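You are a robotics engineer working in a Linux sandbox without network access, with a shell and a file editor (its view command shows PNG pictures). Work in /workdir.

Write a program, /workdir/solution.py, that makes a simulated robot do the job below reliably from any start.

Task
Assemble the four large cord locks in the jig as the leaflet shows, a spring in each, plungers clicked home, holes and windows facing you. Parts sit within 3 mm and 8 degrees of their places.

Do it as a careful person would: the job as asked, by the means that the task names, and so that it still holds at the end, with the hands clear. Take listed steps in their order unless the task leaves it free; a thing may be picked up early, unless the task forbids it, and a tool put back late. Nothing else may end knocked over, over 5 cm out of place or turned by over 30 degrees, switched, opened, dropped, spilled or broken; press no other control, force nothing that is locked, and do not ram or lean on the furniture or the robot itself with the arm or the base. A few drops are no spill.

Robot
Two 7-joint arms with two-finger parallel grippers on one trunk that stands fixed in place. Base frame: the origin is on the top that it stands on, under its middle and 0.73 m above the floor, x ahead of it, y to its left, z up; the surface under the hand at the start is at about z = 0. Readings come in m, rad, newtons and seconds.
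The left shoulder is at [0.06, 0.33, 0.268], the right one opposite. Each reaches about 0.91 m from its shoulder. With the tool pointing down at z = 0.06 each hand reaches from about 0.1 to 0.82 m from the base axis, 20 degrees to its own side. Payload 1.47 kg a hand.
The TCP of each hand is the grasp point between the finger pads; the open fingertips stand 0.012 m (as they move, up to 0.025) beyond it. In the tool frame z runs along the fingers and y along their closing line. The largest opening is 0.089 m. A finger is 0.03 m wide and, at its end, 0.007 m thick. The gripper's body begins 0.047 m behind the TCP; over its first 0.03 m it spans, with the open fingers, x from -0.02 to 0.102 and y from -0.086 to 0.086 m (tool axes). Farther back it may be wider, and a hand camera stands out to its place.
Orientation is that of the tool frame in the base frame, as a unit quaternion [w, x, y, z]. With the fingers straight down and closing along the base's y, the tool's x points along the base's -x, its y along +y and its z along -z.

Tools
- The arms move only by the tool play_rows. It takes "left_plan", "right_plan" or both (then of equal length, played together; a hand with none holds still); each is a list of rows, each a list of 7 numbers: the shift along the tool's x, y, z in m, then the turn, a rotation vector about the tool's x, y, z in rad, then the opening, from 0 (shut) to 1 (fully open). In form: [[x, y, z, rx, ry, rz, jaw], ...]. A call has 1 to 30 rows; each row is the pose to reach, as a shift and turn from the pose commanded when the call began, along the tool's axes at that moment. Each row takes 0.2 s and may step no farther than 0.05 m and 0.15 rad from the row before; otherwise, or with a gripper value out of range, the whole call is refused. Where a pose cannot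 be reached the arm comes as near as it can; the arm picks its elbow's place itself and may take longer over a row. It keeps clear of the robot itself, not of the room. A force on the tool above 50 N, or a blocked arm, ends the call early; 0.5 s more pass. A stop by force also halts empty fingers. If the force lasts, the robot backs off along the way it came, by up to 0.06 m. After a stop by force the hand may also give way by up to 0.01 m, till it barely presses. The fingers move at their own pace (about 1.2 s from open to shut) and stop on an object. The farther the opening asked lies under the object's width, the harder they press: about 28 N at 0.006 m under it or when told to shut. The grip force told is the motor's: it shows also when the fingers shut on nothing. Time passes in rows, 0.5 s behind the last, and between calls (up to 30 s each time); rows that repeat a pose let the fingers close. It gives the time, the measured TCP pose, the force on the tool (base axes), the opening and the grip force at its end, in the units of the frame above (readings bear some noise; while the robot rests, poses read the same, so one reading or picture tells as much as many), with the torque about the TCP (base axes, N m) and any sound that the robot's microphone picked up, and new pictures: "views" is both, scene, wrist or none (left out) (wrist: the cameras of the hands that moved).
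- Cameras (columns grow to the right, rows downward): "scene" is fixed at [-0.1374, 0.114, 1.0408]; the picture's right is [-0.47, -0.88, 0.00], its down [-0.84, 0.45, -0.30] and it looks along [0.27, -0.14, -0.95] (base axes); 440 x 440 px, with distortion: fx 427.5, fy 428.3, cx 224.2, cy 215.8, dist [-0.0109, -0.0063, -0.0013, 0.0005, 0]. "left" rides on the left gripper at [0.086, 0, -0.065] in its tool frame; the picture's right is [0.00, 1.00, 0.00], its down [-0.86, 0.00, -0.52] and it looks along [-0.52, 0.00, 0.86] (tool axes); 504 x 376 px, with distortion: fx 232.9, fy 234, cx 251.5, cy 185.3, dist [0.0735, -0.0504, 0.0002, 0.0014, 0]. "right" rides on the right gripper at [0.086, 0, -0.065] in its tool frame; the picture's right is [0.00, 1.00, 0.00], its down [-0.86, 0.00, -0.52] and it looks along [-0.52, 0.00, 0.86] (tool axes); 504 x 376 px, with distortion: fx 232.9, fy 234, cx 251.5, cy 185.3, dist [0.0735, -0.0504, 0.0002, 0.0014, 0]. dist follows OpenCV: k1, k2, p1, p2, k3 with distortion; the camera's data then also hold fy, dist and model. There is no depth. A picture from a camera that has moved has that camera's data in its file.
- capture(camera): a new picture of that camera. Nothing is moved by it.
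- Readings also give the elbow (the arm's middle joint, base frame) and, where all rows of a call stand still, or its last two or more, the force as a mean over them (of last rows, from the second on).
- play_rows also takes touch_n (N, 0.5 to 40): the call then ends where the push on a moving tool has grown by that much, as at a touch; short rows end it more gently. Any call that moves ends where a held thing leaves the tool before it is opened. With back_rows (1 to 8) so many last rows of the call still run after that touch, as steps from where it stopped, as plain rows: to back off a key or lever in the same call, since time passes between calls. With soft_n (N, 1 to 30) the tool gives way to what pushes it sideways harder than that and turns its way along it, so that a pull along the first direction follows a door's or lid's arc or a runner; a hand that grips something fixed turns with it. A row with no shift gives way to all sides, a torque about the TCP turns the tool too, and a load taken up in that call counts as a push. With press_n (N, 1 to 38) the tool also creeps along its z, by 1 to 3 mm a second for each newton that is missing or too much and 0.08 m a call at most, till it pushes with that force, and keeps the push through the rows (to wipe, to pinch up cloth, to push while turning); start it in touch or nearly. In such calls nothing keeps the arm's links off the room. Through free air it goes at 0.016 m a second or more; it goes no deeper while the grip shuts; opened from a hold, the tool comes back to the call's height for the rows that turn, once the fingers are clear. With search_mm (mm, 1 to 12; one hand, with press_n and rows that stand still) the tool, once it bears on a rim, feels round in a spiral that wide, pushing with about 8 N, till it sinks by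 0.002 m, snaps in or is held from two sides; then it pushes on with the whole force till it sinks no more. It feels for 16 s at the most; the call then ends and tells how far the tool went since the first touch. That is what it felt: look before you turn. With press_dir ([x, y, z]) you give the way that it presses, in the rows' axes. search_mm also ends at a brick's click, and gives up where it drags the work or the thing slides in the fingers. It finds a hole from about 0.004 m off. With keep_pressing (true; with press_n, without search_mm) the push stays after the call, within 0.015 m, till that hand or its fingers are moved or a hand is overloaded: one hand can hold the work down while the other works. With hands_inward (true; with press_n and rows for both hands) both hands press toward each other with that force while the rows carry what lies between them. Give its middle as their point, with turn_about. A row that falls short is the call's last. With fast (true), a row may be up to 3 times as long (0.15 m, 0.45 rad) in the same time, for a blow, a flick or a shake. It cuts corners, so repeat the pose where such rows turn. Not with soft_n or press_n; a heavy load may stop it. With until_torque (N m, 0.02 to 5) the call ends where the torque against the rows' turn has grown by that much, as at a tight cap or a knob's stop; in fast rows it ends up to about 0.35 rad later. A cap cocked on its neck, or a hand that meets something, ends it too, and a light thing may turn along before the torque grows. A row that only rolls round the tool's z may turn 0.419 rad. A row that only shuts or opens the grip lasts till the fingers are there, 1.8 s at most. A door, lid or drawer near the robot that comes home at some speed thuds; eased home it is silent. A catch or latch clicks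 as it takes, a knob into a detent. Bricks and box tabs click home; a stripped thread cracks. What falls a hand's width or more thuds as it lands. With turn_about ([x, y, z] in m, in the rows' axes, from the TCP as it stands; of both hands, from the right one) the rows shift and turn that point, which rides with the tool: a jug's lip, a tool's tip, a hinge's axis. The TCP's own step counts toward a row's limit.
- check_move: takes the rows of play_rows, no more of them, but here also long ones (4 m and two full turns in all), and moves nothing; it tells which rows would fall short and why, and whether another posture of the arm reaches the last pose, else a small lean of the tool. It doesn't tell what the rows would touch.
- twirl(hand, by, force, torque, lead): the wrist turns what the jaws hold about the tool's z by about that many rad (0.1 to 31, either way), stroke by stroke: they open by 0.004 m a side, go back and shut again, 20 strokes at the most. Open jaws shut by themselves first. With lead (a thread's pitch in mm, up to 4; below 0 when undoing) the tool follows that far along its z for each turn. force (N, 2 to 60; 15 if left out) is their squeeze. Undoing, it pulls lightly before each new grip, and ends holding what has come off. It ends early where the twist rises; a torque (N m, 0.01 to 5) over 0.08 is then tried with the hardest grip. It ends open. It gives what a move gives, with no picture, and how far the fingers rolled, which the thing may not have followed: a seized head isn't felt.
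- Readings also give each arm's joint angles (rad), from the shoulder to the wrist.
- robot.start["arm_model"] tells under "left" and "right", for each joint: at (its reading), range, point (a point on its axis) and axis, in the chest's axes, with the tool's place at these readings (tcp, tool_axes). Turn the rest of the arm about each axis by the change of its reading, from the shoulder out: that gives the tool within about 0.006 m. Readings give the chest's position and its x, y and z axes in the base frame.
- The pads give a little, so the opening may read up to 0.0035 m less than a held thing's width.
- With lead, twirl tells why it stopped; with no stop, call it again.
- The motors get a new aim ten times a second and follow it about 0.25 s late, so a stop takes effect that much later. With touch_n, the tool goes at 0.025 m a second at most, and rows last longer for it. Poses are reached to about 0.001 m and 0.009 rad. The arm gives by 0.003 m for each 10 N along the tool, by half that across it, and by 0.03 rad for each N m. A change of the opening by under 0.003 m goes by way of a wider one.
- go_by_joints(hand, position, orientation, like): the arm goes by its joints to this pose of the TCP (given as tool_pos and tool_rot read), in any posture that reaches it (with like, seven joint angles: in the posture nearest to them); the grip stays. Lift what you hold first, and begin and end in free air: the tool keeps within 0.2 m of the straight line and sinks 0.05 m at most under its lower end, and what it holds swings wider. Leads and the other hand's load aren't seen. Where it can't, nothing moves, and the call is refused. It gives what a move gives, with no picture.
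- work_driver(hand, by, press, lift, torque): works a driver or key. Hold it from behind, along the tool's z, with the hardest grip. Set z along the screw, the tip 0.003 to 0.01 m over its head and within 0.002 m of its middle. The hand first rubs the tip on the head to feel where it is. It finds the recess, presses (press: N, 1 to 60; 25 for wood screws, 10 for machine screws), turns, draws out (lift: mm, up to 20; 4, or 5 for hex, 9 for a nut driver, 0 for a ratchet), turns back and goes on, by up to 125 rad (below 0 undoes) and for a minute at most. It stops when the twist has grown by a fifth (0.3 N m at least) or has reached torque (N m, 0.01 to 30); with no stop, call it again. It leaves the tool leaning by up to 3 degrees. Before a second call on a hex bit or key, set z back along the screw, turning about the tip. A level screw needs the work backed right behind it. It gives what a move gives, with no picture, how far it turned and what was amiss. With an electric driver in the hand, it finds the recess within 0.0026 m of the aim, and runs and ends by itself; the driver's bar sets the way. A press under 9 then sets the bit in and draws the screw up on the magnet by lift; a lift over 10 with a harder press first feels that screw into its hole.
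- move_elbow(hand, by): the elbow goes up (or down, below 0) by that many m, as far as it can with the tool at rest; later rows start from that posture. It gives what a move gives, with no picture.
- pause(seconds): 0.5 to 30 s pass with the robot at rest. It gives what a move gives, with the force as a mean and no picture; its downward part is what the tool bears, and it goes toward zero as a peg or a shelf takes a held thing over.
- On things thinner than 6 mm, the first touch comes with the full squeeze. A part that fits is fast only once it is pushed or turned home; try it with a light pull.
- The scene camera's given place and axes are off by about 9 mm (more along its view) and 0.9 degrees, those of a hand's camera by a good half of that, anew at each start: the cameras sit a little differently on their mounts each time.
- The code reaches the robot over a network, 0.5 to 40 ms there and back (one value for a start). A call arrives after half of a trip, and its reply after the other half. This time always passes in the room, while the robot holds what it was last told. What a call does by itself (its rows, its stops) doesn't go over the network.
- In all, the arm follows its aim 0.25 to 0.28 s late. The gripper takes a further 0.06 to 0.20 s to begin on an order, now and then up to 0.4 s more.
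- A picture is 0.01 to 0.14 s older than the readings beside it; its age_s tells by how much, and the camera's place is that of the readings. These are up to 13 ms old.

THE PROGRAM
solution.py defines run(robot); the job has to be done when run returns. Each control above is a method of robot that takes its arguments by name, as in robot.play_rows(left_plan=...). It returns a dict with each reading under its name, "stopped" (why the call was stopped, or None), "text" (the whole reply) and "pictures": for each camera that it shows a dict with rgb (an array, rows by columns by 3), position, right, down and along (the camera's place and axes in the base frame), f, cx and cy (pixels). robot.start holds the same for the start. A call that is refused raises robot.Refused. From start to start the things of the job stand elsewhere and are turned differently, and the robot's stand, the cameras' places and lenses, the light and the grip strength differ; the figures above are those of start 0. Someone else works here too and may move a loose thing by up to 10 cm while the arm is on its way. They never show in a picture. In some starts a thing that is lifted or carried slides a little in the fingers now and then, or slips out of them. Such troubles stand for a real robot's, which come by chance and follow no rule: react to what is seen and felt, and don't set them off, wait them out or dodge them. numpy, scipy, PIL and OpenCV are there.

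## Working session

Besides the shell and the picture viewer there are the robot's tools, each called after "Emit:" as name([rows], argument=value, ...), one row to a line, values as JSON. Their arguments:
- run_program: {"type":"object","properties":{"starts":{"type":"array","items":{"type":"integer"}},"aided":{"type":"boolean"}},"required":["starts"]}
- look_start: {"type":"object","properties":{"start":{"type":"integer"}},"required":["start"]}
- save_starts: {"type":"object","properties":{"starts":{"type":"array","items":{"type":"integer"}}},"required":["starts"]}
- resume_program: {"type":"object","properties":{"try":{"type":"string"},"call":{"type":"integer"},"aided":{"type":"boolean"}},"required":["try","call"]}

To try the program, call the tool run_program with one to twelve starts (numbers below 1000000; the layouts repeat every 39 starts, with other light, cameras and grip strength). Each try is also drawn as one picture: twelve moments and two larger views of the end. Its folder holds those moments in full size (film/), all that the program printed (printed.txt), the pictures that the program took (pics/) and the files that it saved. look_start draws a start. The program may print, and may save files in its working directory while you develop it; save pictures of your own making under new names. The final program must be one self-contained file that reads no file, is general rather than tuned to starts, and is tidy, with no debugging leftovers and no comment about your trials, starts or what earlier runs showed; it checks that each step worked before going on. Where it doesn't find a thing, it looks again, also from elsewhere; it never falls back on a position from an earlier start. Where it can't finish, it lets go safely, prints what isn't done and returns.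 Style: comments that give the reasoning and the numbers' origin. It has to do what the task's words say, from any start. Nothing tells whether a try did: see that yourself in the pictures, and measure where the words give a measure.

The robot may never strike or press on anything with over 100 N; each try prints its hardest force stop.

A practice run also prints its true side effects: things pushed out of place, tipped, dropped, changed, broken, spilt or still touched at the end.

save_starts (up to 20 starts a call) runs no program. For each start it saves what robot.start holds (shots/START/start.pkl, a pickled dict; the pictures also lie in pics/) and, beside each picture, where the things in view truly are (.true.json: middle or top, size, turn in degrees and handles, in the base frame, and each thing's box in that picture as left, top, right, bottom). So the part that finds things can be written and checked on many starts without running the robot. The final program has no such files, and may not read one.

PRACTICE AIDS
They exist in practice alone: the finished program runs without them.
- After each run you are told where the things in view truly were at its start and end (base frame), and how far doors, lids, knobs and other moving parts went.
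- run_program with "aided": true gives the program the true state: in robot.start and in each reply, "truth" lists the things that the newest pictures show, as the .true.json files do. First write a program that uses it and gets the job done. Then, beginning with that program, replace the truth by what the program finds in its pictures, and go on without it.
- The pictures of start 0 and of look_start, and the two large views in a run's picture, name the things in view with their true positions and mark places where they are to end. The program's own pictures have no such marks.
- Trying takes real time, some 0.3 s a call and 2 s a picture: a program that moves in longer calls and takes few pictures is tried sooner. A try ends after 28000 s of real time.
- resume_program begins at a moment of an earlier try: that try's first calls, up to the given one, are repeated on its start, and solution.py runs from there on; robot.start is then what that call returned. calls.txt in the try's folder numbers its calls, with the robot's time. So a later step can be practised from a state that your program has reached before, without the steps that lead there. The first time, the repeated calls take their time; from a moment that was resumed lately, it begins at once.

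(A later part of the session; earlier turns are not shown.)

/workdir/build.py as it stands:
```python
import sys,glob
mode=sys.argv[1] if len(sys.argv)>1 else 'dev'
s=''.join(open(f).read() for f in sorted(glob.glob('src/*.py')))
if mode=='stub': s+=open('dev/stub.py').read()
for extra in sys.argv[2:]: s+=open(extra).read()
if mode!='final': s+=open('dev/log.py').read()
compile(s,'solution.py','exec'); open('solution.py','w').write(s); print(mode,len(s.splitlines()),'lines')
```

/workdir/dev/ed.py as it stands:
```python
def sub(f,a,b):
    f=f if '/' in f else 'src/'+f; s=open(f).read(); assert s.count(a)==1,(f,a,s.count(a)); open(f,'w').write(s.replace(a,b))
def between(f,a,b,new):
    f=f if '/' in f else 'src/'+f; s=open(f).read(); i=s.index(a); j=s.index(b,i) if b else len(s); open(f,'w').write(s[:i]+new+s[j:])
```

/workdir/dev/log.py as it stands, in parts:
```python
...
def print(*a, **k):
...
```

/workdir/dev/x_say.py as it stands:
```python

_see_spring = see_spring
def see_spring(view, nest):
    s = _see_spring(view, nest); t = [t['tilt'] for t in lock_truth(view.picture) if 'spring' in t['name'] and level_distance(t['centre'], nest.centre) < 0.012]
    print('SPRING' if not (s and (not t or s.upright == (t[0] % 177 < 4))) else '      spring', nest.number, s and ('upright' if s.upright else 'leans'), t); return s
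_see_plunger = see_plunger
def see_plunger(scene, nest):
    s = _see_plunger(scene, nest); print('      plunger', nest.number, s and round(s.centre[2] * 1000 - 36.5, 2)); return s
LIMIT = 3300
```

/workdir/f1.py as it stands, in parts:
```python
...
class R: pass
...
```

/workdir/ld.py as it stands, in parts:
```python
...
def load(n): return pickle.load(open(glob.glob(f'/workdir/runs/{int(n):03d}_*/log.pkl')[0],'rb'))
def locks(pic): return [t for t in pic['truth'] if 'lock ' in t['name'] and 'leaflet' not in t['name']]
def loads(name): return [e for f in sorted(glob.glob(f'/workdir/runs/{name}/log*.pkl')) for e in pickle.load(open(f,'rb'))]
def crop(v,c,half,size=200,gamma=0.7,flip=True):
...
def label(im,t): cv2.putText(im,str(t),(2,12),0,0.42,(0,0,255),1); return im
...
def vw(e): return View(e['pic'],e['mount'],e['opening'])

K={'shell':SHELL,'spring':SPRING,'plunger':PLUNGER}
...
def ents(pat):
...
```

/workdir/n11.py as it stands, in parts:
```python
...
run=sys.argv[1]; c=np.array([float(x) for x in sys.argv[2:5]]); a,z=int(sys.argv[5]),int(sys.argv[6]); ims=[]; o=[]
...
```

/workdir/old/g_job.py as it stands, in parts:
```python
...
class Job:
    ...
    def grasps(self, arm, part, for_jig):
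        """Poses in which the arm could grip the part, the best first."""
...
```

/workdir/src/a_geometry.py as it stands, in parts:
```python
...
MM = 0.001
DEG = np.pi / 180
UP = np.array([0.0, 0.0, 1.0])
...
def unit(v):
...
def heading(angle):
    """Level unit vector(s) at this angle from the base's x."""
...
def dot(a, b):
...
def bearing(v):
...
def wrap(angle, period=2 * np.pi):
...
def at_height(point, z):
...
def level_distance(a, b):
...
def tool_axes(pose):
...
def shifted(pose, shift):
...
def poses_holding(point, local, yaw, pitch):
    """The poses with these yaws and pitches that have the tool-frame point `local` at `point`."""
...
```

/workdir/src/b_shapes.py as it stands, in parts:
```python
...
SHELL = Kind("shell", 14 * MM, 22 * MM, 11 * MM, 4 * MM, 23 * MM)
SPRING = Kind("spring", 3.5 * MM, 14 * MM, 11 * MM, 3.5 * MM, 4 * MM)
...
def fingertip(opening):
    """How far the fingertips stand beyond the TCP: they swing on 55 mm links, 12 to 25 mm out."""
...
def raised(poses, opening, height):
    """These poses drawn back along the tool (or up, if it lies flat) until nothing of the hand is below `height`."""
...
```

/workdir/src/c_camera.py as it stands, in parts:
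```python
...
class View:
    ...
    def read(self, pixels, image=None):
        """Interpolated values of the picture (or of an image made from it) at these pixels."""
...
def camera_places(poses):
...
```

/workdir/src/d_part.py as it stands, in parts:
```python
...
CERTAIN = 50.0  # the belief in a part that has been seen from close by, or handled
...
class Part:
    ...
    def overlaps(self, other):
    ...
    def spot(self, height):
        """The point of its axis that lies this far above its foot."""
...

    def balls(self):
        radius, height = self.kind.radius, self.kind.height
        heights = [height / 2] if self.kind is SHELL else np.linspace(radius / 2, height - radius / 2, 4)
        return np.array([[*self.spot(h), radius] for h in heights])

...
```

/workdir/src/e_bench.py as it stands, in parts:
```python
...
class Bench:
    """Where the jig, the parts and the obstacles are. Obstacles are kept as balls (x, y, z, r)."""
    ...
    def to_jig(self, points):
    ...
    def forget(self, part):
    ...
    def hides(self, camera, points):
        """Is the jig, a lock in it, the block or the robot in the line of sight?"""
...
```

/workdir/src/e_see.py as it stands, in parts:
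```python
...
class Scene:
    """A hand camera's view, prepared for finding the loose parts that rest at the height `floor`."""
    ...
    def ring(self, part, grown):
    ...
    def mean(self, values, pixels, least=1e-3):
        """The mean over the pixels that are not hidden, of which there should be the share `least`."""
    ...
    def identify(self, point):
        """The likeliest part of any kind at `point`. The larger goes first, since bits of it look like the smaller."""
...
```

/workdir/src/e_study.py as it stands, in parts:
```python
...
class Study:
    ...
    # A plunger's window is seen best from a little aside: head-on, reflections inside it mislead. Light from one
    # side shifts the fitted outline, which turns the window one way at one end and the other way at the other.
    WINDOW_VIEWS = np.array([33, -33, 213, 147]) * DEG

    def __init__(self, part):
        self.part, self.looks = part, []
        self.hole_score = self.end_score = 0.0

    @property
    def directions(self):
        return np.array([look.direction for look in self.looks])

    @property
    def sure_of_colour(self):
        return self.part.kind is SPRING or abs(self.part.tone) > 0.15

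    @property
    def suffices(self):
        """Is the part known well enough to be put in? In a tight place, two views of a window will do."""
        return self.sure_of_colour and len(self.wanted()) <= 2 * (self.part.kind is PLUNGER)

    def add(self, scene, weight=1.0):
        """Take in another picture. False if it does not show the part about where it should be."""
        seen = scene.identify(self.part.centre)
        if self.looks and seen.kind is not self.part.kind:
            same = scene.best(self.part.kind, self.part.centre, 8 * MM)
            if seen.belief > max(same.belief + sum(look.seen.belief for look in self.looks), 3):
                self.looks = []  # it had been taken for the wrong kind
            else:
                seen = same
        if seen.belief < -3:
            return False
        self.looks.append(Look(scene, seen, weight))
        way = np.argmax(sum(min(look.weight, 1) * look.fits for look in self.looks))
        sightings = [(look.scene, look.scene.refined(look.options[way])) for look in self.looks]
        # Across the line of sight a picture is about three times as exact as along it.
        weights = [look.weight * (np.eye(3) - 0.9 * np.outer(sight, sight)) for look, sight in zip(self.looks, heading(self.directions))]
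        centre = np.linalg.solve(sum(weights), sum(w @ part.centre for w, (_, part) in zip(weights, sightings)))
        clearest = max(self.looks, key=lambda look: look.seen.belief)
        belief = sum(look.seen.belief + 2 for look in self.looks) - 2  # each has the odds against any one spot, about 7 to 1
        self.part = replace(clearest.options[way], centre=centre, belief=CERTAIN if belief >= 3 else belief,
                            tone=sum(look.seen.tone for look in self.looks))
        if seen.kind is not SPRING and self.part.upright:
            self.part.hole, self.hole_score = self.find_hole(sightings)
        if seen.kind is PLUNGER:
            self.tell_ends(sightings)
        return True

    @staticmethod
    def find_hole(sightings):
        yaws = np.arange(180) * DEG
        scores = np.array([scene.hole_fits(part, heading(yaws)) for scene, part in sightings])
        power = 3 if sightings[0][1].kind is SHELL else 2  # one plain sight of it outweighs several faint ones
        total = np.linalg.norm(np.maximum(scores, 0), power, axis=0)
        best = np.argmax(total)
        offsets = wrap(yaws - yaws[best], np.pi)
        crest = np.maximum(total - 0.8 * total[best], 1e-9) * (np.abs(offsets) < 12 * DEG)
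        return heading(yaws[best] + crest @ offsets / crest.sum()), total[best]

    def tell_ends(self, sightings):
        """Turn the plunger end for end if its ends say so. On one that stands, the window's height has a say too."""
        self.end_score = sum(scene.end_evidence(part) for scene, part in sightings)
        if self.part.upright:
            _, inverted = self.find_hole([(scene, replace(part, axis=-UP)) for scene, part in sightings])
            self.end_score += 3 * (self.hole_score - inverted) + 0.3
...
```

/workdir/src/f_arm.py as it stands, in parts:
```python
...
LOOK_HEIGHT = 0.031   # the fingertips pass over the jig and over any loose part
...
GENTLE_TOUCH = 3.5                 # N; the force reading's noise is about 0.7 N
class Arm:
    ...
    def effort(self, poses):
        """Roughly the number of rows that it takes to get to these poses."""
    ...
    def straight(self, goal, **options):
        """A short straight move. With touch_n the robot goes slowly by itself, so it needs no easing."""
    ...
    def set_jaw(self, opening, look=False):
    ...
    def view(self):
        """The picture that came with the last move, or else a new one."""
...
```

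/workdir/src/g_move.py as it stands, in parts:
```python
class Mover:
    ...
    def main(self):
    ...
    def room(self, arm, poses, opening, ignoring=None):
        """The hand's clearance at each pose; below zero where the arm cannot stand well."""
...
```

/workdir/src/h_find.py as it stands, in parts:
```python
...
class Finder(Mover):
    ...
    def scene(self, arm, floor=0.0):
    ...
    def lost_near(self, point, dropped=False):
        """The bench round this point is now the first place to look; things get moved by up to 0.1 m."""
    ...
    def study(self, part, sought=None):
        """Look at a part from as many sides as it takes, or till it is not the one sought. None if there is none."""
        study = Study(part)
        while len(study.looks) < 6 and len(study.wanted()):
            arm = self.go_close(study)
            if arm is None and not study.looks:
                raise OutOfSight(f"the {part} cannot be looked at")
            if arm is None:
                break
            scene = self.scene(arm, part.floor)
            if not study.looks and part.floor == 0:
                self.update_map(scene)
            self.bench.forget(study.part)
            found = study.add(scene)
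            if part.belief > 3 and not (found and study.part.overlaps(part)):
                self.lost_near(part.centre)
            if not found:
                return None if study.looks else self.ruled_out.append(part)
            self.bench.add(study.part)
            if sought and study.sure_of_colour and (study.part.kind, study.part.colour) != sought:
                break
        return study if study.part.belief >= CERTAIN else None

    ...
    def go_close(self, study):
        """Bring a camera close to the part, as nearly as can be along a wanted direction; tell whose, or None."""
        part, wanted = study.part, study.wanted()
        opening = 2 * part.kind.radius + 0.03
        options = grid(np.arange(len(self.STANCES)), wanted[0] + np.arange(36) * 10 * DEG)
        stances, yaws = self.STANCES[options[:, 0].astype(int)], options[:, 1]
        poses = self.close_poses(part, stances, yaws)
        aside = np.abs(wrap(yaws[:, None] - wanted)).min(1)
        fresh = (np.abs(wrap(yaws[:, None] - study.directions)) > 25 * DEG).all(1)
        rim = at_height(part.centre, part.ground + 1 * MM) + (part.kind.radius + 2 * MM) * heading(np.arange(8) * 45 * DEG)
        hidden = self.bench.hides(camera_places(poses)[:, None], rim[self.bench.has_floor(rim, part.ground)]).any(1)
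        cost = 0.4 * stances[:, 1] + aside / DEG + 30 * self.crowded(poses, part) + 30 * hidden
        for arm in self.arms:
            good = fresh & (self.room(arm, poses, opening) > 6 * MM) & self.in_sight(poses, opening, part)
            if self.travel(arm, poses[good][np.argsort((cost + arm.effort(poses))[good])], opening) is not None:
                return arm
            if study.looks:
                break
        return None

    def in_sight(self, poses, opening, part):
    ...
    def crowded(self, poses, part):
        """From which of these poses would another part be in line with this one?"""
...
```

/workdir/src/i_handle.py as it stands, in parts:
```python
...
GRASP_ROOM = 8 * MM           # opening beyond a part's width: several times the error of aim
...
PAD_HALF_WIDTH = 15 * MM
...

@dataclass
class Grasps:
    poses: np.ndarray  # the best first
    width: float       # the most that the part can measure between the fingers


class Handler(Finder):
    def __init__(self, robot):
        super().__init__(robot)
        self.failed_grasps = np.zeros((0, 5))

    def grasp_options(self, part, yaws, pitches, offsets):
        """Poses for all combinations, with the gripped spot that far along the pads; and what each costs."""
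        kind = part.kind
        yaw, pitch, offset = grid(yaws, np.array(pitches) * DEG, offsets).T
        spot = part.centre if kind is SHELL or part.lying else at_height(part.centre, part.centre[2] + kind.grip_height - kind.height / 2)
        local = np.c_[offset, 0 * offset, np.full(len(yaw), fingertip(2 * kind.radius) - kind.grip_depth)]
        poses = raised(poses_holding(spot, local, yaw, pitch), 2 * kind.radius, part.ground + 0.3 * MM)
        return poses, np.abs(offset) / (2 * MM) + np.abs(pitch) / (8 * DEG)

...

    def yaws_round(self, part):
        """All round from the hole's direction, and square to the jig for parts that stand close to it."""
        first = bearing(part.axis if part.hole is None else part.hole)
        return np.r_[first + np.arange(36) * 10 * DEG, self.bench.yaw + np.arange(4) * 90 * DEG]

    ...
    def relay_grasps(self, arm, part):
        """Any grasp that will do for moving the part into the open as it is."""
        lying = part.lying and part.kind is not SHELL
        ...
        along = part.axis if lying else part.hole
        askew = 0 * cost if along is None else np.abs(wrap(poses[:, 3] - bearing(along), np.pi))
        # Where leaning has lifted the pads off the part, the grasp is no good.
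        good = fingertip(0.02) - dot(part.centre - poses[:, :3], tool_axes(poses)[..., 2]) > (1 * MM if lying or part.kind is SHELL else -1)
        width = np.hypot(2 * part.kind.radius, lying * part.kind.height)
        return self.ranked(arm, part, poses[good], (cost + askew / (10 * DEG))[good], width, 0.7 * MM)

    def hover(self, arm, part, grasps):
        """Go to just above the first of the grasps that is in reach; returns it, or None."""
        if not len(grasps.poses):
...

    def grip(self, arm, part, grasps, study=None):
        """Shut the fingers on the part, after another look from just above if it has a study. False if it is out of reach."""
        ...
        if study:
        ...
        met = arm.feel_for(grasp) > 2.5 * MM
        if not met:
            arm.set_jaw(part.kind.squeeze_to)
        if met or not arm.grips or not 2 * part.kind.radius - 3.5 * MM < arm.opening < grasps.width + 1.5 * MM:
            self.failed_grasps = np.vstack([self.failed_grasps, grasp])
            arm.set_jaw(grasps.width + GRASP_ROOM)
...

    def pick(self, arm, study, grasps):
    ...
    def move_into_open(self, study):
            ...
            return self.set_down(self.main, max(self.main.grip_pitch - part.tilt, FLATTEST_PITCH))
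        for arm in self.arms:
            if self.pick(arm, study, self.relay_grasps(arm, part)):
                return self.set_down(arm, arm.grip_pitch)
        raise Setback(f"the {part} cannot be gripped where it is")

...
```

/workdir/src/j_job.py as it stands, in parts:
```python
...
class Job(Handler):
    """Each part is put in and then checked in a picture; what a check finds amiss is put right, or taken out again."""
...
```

```bash
cd /workdir; cat > f2.py <<'E'
from f1 import *
def job_from(run,upto=20):
    L=loads(run); s=int(run.split('start')[1])%39
    r=R(); r.start=pickle.load(open(f'shots/{s}/start.pkl','rb')); j=Job(r); c,y=L[-1]['jig']
    j.bench=Bench(c,y); j.arms.sort(key=lambda a:level_distance(a.base,c)); j.cells=np.zeros((0,3)); j.unseen=np.zeros(0)
    for e in L[:upto]:
        for t in locks(e['pic']):
            k=K[t['name'].split()[-1]]; j.bench.add(Part(k,np.array(t['centre']),hole=None if k is SPRING else heading((t['yaw']+90)*DEG),belief=50))
    return j
if __name__=='__main__':
  j=job_from('030_start142'); b=j.bench
  print(b.centre,b.yaw/DEG,j.main.side)
  for p in b.parts:
    loc=b.to_jig(p.centre)
    if p.kind is SPRING and abs(loc[0])<0.05 and abs(loc[1])<0.13:
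        print(p.centre,loc)
        for a in j.arms:
            g=j.relay_grasps(a,p).poses; print(a.side,len(g))
            for q in g[:10]:
                l=(p.spot(0.011)-q[:3])@tool_axes(q)
                print((q[:3]*1000).round(1),(q[3:]/DEG).round(),'local',(l*1000).round(1),'tip',round(fingertip(0.007)*1000,1),'room',(j.room(a,q[None],0.015,p)*1000).round(1),(j.room(a,q[None],0.007,p)*1000).round(1))
E
python f2.py; cat n11.py; python n11.py 030_start142 0.233 0.314 0.007 55 75
```

```text
[0.264  0.4197 0.    ] -0.007949762525061644 left
[0.233 0.314 0.007] [-0.031  -0.1057  0.007 ]
left 24
[223.3 287.4  29.7] [250. -35.] local [12.5  0.  31.6] tip 24.7 room [4.1] [3.]
[227.9 284.9  29.7] [260. -35.] local [13.5 -0.  32.3] tip 24.7 room [4.1] [3.6]
[222.9 286.2  29.7] [250. -35.] local [13.5  0.  32.3] tip 24.7 room [5.1] [4.]
[223.3 287.4  29.7] [70. 33.] local [-13.5  -0.   31.1] tip 24.7 room [4.7] [3.6]
[228.1 286.1  29.7] [260. -35.] local [12.5 -0.  31.6] tip 24.7 room [3.1] [2.6]
[223.7 288.6  29.7] [70. 33.] local [-12.5  -0.   30.4] tip 24.7 room [3.7] [2.6]
[233.  284.4  29.7] [270. -35.] local [13.5  0.  32.3] tip 24.7 room [3.1] [3.1]
[233.  284.4  29.7] [270. -35.] local [13.5 -0.  32.3] tip 24.7 room [3.1] [3.1]
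[228.1 286.2  29.7] [80. 33.] local [-13.5  -0.   31.1] tip 24.7 room [3.7] [3.1]
[223.9 289.1  29.7] [250. -35.] local [11.   0.  30.5] tip 24.7 room [2.6] [1.5]
right 97
[218.9 308.9  30.5] [20.  7.] local [-12.5  -0.   21.2] tip 24.7 room [4.1] [0.4]
[219.2 306.   30.4] [30.  7.] local [-13.5   0.   21.2] tip 24.7 room [4.1] [0.5]
[218.  308.5  30.4] [20.  7.] local [-13.5  -0.   21.2] tip 24.7 room [4.5] [1.1]
[220.3 309.4  32.2] [20.  0.] local [-13.5  -0.   21.2] tip 24.7 room [3.6] [0.4]
[217.8 305.2  28.3] [30. 15.] local [-12.5  -0.   21.3] tip 24.7 room [4.2] [1.3]
[219.  305.9  28.6] [30. 15.] local [-11.    0.   21.2] tip 24.7 room [3.6] [0.1]
[217.1 300.7  29.4] [40. 25.] local [-11.    0.   25.5] tip 24.7 room [4.] [1.2]
[218.7 302.   28.3] [40. 15.] local [-13.5  -0.   21.5] tip 24.7 room [4.2] [1.7]
[216.9 304.7  28.3] [30. 15.] local [-13.5   0.   21.5] tip 24.7 room [4.1] [2.3]
[220.  306.5  30.5] [30.  7.] local [-12.5   0.   21.2] tip 24.7 room [3.5] [0.1]
from ld import *
run=sys.argv[1]; c=np.array([float(x) for x in sys.argv[2:5]]); a,z=int(sys.argv[5]),int(sys.argv[6]); ims=[]; o=[]
for r,i,e in ents(run):
    v=vw(e); b=Bench(*e['jig']); p=v.project(c)
    if a<=i<=z and v.in_frame(p,15) and np.linalg.norm(v.place-c)<0.17 and (c-v.place)@v.axes[:,2]>0.03 and len(ims)<18 and (not b.hides(v.place,c) or 'go_close' in e['tag']):
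        d=c-v.place; t=true_part(e,'spring',c)
        o.append(f"#{i} {e['tag'][-5:]} d{np.linalg.norm(d)*1000:.0f} dir{bearing(d)/DEG:.0f} el{-np.arcsin(unit(d)[2])/DEG:.0f} {t and (t['centre'],t['yaw'],t['tilt'])}")
        ims.append(label(crop(v,c,.025,200),i))
print('\n'.join(o)); print(e['jig'])
while len(ims)%6: ims.append(0*ims[0])
cv2.imwrite('v/a.png',np.vstack([np.hstack(ims[i:i+6]) for i in range(0,len(ims),6)]))
#69 close d147 dir160 el20 None
(array([0.264 , 0.4197, 0.    ]), np.float64(-0.0001387495308139839))
```

View /workdir/v/a.png

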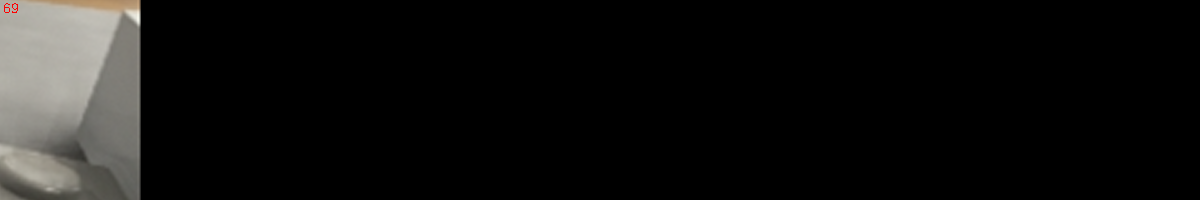

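```bash
cd /workdir; grep -n -B2 -A8 -E "add seen steel spring \[2(3[0-9]|24)\.[0-9]? +3(1|2)" runs/030_start142/trace.txt | grep -E "#[0-9]+|add" | cut -c1-190 | tail -42
```

```text
209-     #49 spring [0.233, 0.314, 0.007] y-23 t0 
211:       add seen steel spring [231.4 314.1   7. ] b7.1 -> steel spring [231.6 314.2   7. ] b50.0 hs0.00 es0.00
215-     #50 spring [0.233, 0.314, 0.007] y-23 t0 
216:       add seen steel spring [230.5 312.5   7. ] b3.0 -> steel spring [231.3 312.3   7. ] b50.0 hs0.00 es0.00
219-     #51 spring [0.233, 0.314, 0.007] y-23 t0 
220:       add seen steel spring [233.3 313.6   7. ] b0.8 -> steel spring [232.5 311.8   7. ] b50.0 hs0.00 es0.00
228-     #52 spring [0.233, 0.314, 0.007] y-23 t0 
230:       add seen steel spring [231.7 315.    7. ] b3.2 -> steel spring [231.8 315.3   7. ] b50.0 hs0.00 es0.00
232-     #53 spring [0.233, 0.314, 0.007] y-23 t0 
233:       add seen steel spring [224.1 321.    3.5] b3.1 axis[-0.71  0.71  0.  ] -> steel spring [231.4 313.5   7. ] b50.0 hs0.00 es0.00
236-     #54 spring [0.233, 0.314, 0.007] y-23 t0 
237:       add seen steel spring [231.9 313.    7. ] b2.1 -> steel spring [231.7 313.    7. ] b50.0 hs0.00 es0.00
245-     #55 spring [0.234, 0.317, 0.007] y-4 t0; shell [0.265, 0.345, 0.026] y-87 t0 
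422-     #92 spring [0.234, 0.317, 0.007] y-4 t0 
424:       add seen steel spring [232.5 315.3   7. ] b9.7 -> steel spring [231.3 305.8   3.5] b50.0 axis[0.17 0.98 0.  ] hs0.00 es0.00
427-     #93  
428-       add NOT SEEN
430-     #94  
432-       add seen black plunger [280.2 307.4   9.5] b-2.8 -> black plunger [276.7 306.4   7. ] b-2.8 axis[0.34 0.94 0.  ] hs0.00 es0.00
632-     #145 spring [0.234, 0.317, 0.007] y-4 t0 
634:       add seen steel spring [232.6 316.5   7. ] b7.5 -> steel spring [232.5 316.3   7. ] b50.0 hs0.00 es0.00
638-     #146 spring [0.234, 0.317, 0.007] y-4 t0 
639-       add NOT SEEN
641-     #147 spring [0.234, 0.317, 0.007] y-4 t0 
785-     #180 spring [0.234, 0.317, 0.007] y-4 t0 
787:       add seen steel spring [232.6 316.    7. ] b7.5 -> steel spring [231.  305.    3.5] b50.0 axis[0.17 0.98 0.  ] hs0.00 es0.00
790-     #181 spring [0.234, 0.317, 0.007] y-4 t0 
791-       add NOT SEEN
793-     #182 spring [0.234, 0.317, 0.007] y-4 t0 
```

```bash
cd /workdir; cat > /tmp/q.py <<'E'
import sys; sys.path.insert(0,'/workdir')
from ld import *
E_={i:e for _,i,e in ents('030_start142')}; ims=[]
for i in (49,50,51,52,53,54,92,93,145,146,180,181):
    e=E_[i]; v=vw(e); b=Bench(*e['jig']); c=np.array([.233,.314,.007]) if i<55 else np.array([.234,.317,.007])
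    sc=Scene(v,b); s=sc.identify(c-[.0015,0,0]); d=c-v.place
    print(i,f"d{np.linalg.norm(d)*1000:.0f} dir{bearing(d)/DEG:.0f} el{-np.arcsin(unit(d)[2])/DEG:.0f}",s,s.centre,round(s.belief,1),s.axis.round(1), sc.view.read(sc.ring(Part(SPRING,c),0),sc.clear).mean().round(2))
    ims.append(label(crop(v,c,.025,200),i))
cv2.imwrite('v/a.png',np.vstack([np.hstack(ims[i:i+6]) for i in range(0,len(ims),6)]))
E
python /tmp/q.py
```

```text
49 d93 dir-92 el32 steel spring [0.2316 0.3139 0.007 ] 7.4 [0. 0. 1.] 0.64
50 d91 dir142 el33 steel spring [0.2305 0.3125 0.007 ] 2.8 [0. 0. 1.] 1.0
51 d166 dir78 el21 steel spring [0.2322 0.317  0.0035] 0.8 [0. 1. 0.] 1.0
52 d140 dir87 el31 steel spring [0.2316 0.3154 0.007 ] 3.1 [0. 0. 1.] 1.0
53 d91 dir133 el33 steel spring [0.2239 0.321  0.0035] 3.6 [-0.7  0.7  0. ] 1.0
54 d152 dir25 el67 steel spring [0.232  0.3131 0.007 ] 1.7 [0. 0. 1.] 1.0
92 d94 dir-93 el32 steel spring [0.2325 0.3163 0.007 ] 7.7 [0. 0. 1.] 0.54
93 d97 dir166 el31 black shell [0.2189 0.3289 0.011 ] -inf [0. 0. 1.] 0.65
145 d94 dir-93 el31 steel spring [0.2325 0.3163 0.007 ] 7.7 [0. 0. 1.] 0.49
146 d92 dir123 el31 steel spring [0.2279 0.3188 0.007 ] -4.3 [0. 0. 1.] 1.0
180 d94 dir-94 el32 steel spring [0.2324 0.316  0.007 ] 7.6 [0. 0. 1.] 0.44
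181 d96 dir164 el30 black plunger [0.2249 0.3209 0.0095] -2.4 [0. 0. 1.] 0.71
```

View /workdir/v/a.png

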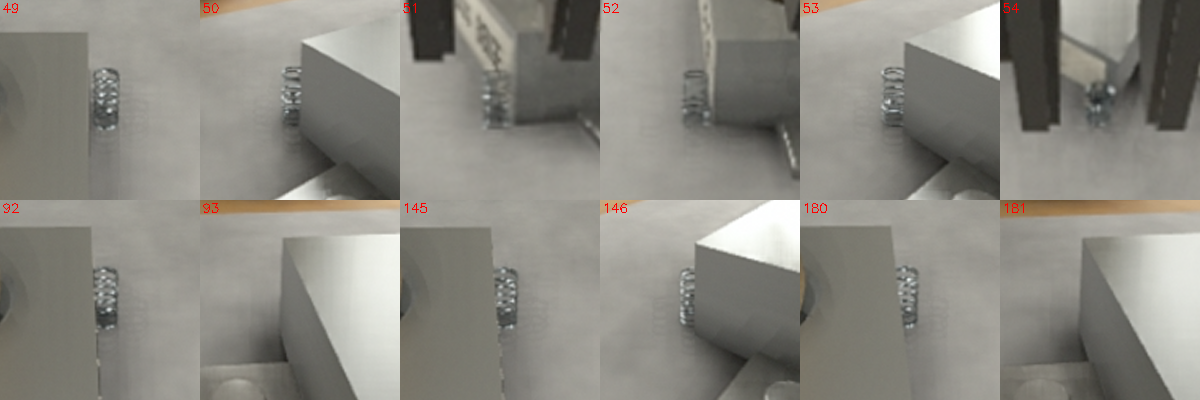

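```bash
cd /workdir; cat > /tmp/e2.py <<'E'
import sys; sys.path.insert(0,'dev')
from ed import *
sub('d_part.py','''    def balls(self):''','''    @property
    def grip_spot(self):
        return self.centre + (0 if self.lying else self.kind.grip_height - self.kind.height / 2) * UP

    def balls(self):''')
between('i_handle.py','@dataclass\nclass Grasps','class Handler','''@dataclass
class Grasps:
    poses: np.ndarray  # the best first
    cost: float        # of the best
    width: float       # the most that the part can measure between the fingers


''')
between('i_handle.py','        spot = part.centre if kind is SHELL','    def yaws_round','''        tip = fingertip(2 * kind.radius)
        local = np.c_[offset, 0 * offset, np.full(len(yaw), tip - kind.grip_depth)]
        poses = raised(poses_holding(part.grip_spot, local, yaw, pitch), 2 * kind.radius, part.ground + 0.3 * MM)
        on_pads = dot(part.grip_spot - poses[:, :3], tool_axes(poses)[..., 2]) < tip - 1 * MM  # leaning may lift them off
        return poses[on_pads], (np.abs(offset) / (2 * MM) + np.abs(pitch) / (8 * DEG))[on_pads]

    def ranked(self, arm, part, poses, cost, width, least_room):
        room = np.minimum(self.room(arm, poses, width + GRASP_ROOM, part), self.room(arm, poses, 2 * part.kind.radius, part))
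        failures = ((level_distance(poses[:, None], self.failed_grasps) < 0.02)
                    & (np.abs(wrap(poses[:, 3:4] - self.failed_grasps[:, 3], np.pi)) < 25 * DEG)).sum(1)
        cost = (cost + arm.effort(poses) / 10 + 3 * np.maximum(4 - room / MM, 0) + 10 * failures
                + 2 * ~self.in_sight(raised(poses, width, part.ground + LOOK_HEIGHT), width, part))[room >= least_room]
        return Grasps(poses[room >= least_room][np.argsort(cost)], cost.min(initial=np.inf), width)

''')
between('i_handle.py','        # Where leaning has lifted','    def hover','''        width = np.hypot(2 * part.kind.radius, lying * part.kind.height)
        return self.ranked(arm, part, poses, cost + askew / (10 * DEG), width, 0.7 * MM)

''')
sub('i_handle.py','''        if not met:
            arm.set_jaw(part.kind.squeeze_to)
''','''        if not met:
            self.edge_in(arm, part, grasp)
            arm.set_jaw(part.kind.squeeze_to)
''')
sub('i_handle.py','''    def grip(self, arm, part, grasps, study=None):''','''    @staticmethod
    def edge_in(arm, part, grasp):
        """Next to a wall the fingers come down with the part at the pads' very edge. Feel sideways for a better hold."""
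        beside = (part.grip_spot - grasp[:3]) @ tool_axes(grasp)[:, 0]
        if PAD_HALF_WIDTH - 3 * MM < abs(beside) < PAD_HALF_WIDTH:
            lacking = abs(beside) - (PAD_HALF_WIDTH - 4 * MM)
            arm.straight(shifted(grasp, -np.sign(beside) * lacking * heading(grasp[3])), touch_n=GENTLE_TOUCH)

    def grip(self, arm, part, grasps, study=None):''')
sub('i_handle.py','''        for arm in self.arms:
            if self.pick(arm, study, self.relay_grasps(arm, part)):
''','''        grasps = {arm: self.relay_grasps(arm, part) for arm in self.arms}
        for arm in sorted(self.arms, key=lambda arm: grasps[arm].cost + 3 * (arm is not self.main)):
            if self.pick(arm, study, grasps[arm]):
''')
between('h_find.py','            self.bench.forget(study.part)\n            found','            self.bench.add(study.part)','''            self.bench.forget(study.part)
            found = study.add(scene)
            if not found and study.part.belief >= CERTAIN and 0 < len(study.looks) and len(study.misses) < 3:
                continue  # it was plain to see a moment ago, so something may hide it from this side
            if part.belief > 3 and not (found and study.part.overlaps(part)):
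                self.lost_near(part.centre)
            if not found:
                return None if study.looks else self.ruled_out.append(part)
''')
between('h_find.py','        fresh = (np.abs','        for arm in self.arms:','''        fresh = (np.abs(wrap(yaws[:, None] - np.r_[study.directions, study.misses])) > 25 * DEG).all(1)
        across = np.linspace(-1, 1, 7)[:, None] * (part.kind.radius + 2 * MM) * heading(yaws + np.pi / 2)[:, None]
        hidden = self.bench.hides(camera_places(poses)[:, None], at_height(part.centre, part.ground + 1 * MM) + across).sum(1)
        cost = 0.4 * stances[:, 1] + aside / DEG + 30 * self.crowded(poses, part) + 30 * hidden
''')
sub('e_study.py','''        self.part, self.looks = part, []
''','''        self.part, self.looks = part, []
        self.misses = []  # the directions of the looks that did not show it
''')
sub('e_study.py','''        seen = scene.identify(self.part.centre)
''','''        seen = scene.identify(self.part.centre)
        # After one look, standing and lying along the line of sight may be in doubt, and with them the place.
        if len(self.looks) == 1 and level_distance(self.looks[0].seen.centre, self.part.centre) > 4 * MM:
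            seen = max(seen, scene.identify(self.looks[0].seen.centre), key=lambda part: part.belief)
''')
sub('e_study.py','''        if seen.belief < -3:
            return False
''','''        if seen.belief < -3:
            self.misses.append(bearing(self.part.centre - scene.view.place))
            return False
''')
E
python /tmp/e2.py; sed -n '/def study/,/return study if/p' src/h_find.py; python f2.py | cut -c1-150
```

```text
    def study(self, part, sought=None):
        """Look at a part from as many sides as it takes, or till it is not the one sought. None if there is none."""
        study = Study(part)
        while len(study.looks) < 6 and len(study.wanted()):
            arm = self.go_close(study)
            if arm is None and not study.looks:
                raise OutOfSight(f"the {part} cannot be looked at")
            if arm is None:
                break
            scene = self.scene(arm, part.floor)
            if not study.looks and part.floor == 0:
                self.update_map(scene)
            self.bench.forget(study.part)
            found = study.add(scene)
            if not found and study.part.belief >= CERTAIN and 0 < len(study.looks) and len(study.misses) < 3:
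                continue  # it was plain to see a moment ago, so something may hide it from this side
            if part.belief > 3 and not (found and study.part.overlaps(part)):
                self.lost_near(part.centre)
            if not found:
                return None if study.looks else self.ruled_out.append(part)
            self.bench.add(study.part)
            if sought and study.sure_of_colour and (study.part.kind, study.part.colour) != sought:
                break
        return study if study.part.belief >= CERTAIN else None
[0.264  0.4197 0.    ] -0.007949762525061644 left
[0.233 0.314 0.007] [-0.031  -0.1057  0.007 ]
left 0
right 11
[216.9 304.7  28.3] [30. 15.] local [-13.5   0.   21.5] tip 24.7 room [4.1] [2.3]
[218.7 302.   28.3] [40. 15.] local [-13.5  -0.   21.5] tip 24.7 room [4.2] [1.7]
[218.  308.5  30.4] [20.  7.] local [-13.5  -0.   21.2] tip 24.7 room [4.5] [1.1]
[217.8 305.2  28.3] [30. 15.] local [-12.5  -0.   21.3] tip 24.7 room [4.2] [1.3]
[219.7 311.7  32.2] [10.  0.] local [-13.5  -0.   21.2] tip 24.7 room [1.2] [0.8]
[215.8 304.1  29. ] [210. -20.] local [12.5 -0.  23.7] tip 24.7 room [3.4] [2.3]
[221.  299.7  28.3] [50. 15.] local [-13.5   0.   21.5] tip 24.7 room [3.5] [1.]
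[220.2 298.8  29. ] [230. -20.] local [12.5 -0.  23.7] tip 24.7 room [3.5] [1.1]
[217.8 301.2  29. ] [220. -20.] local [12.5 -0.  23.7] tip 24.7 room [4.2] [1.7]
[219.7 311.7  32.2] [190.   0.] local [13.5 -0.  21.2] tip 24.7 room [2.1] [0.8]
```

```bash
cd /workdir; cat > /tmp/e3.py <<'E'
import sys; sys.path.insert(0,'dev')
from ed import *
between('h_find.py','            self.bench.forget(study.part)\n            found','            if part.belief > 3 and','''            before, found = study.part, study.add(scene)
            if not found and study.looks and before.belief >= CERTAIN and len(study.misses) < 3:
                continue  # it was plain to see a moment ago, so something may hide it from this side
            self.bench.forget(before)
''')
E
python /tmp/e3.py; python build.py dev dev/x_say.py; python -c "import ast;ast.parse(open('solution.py').read())"
```

```text
dev 2205 lines
```

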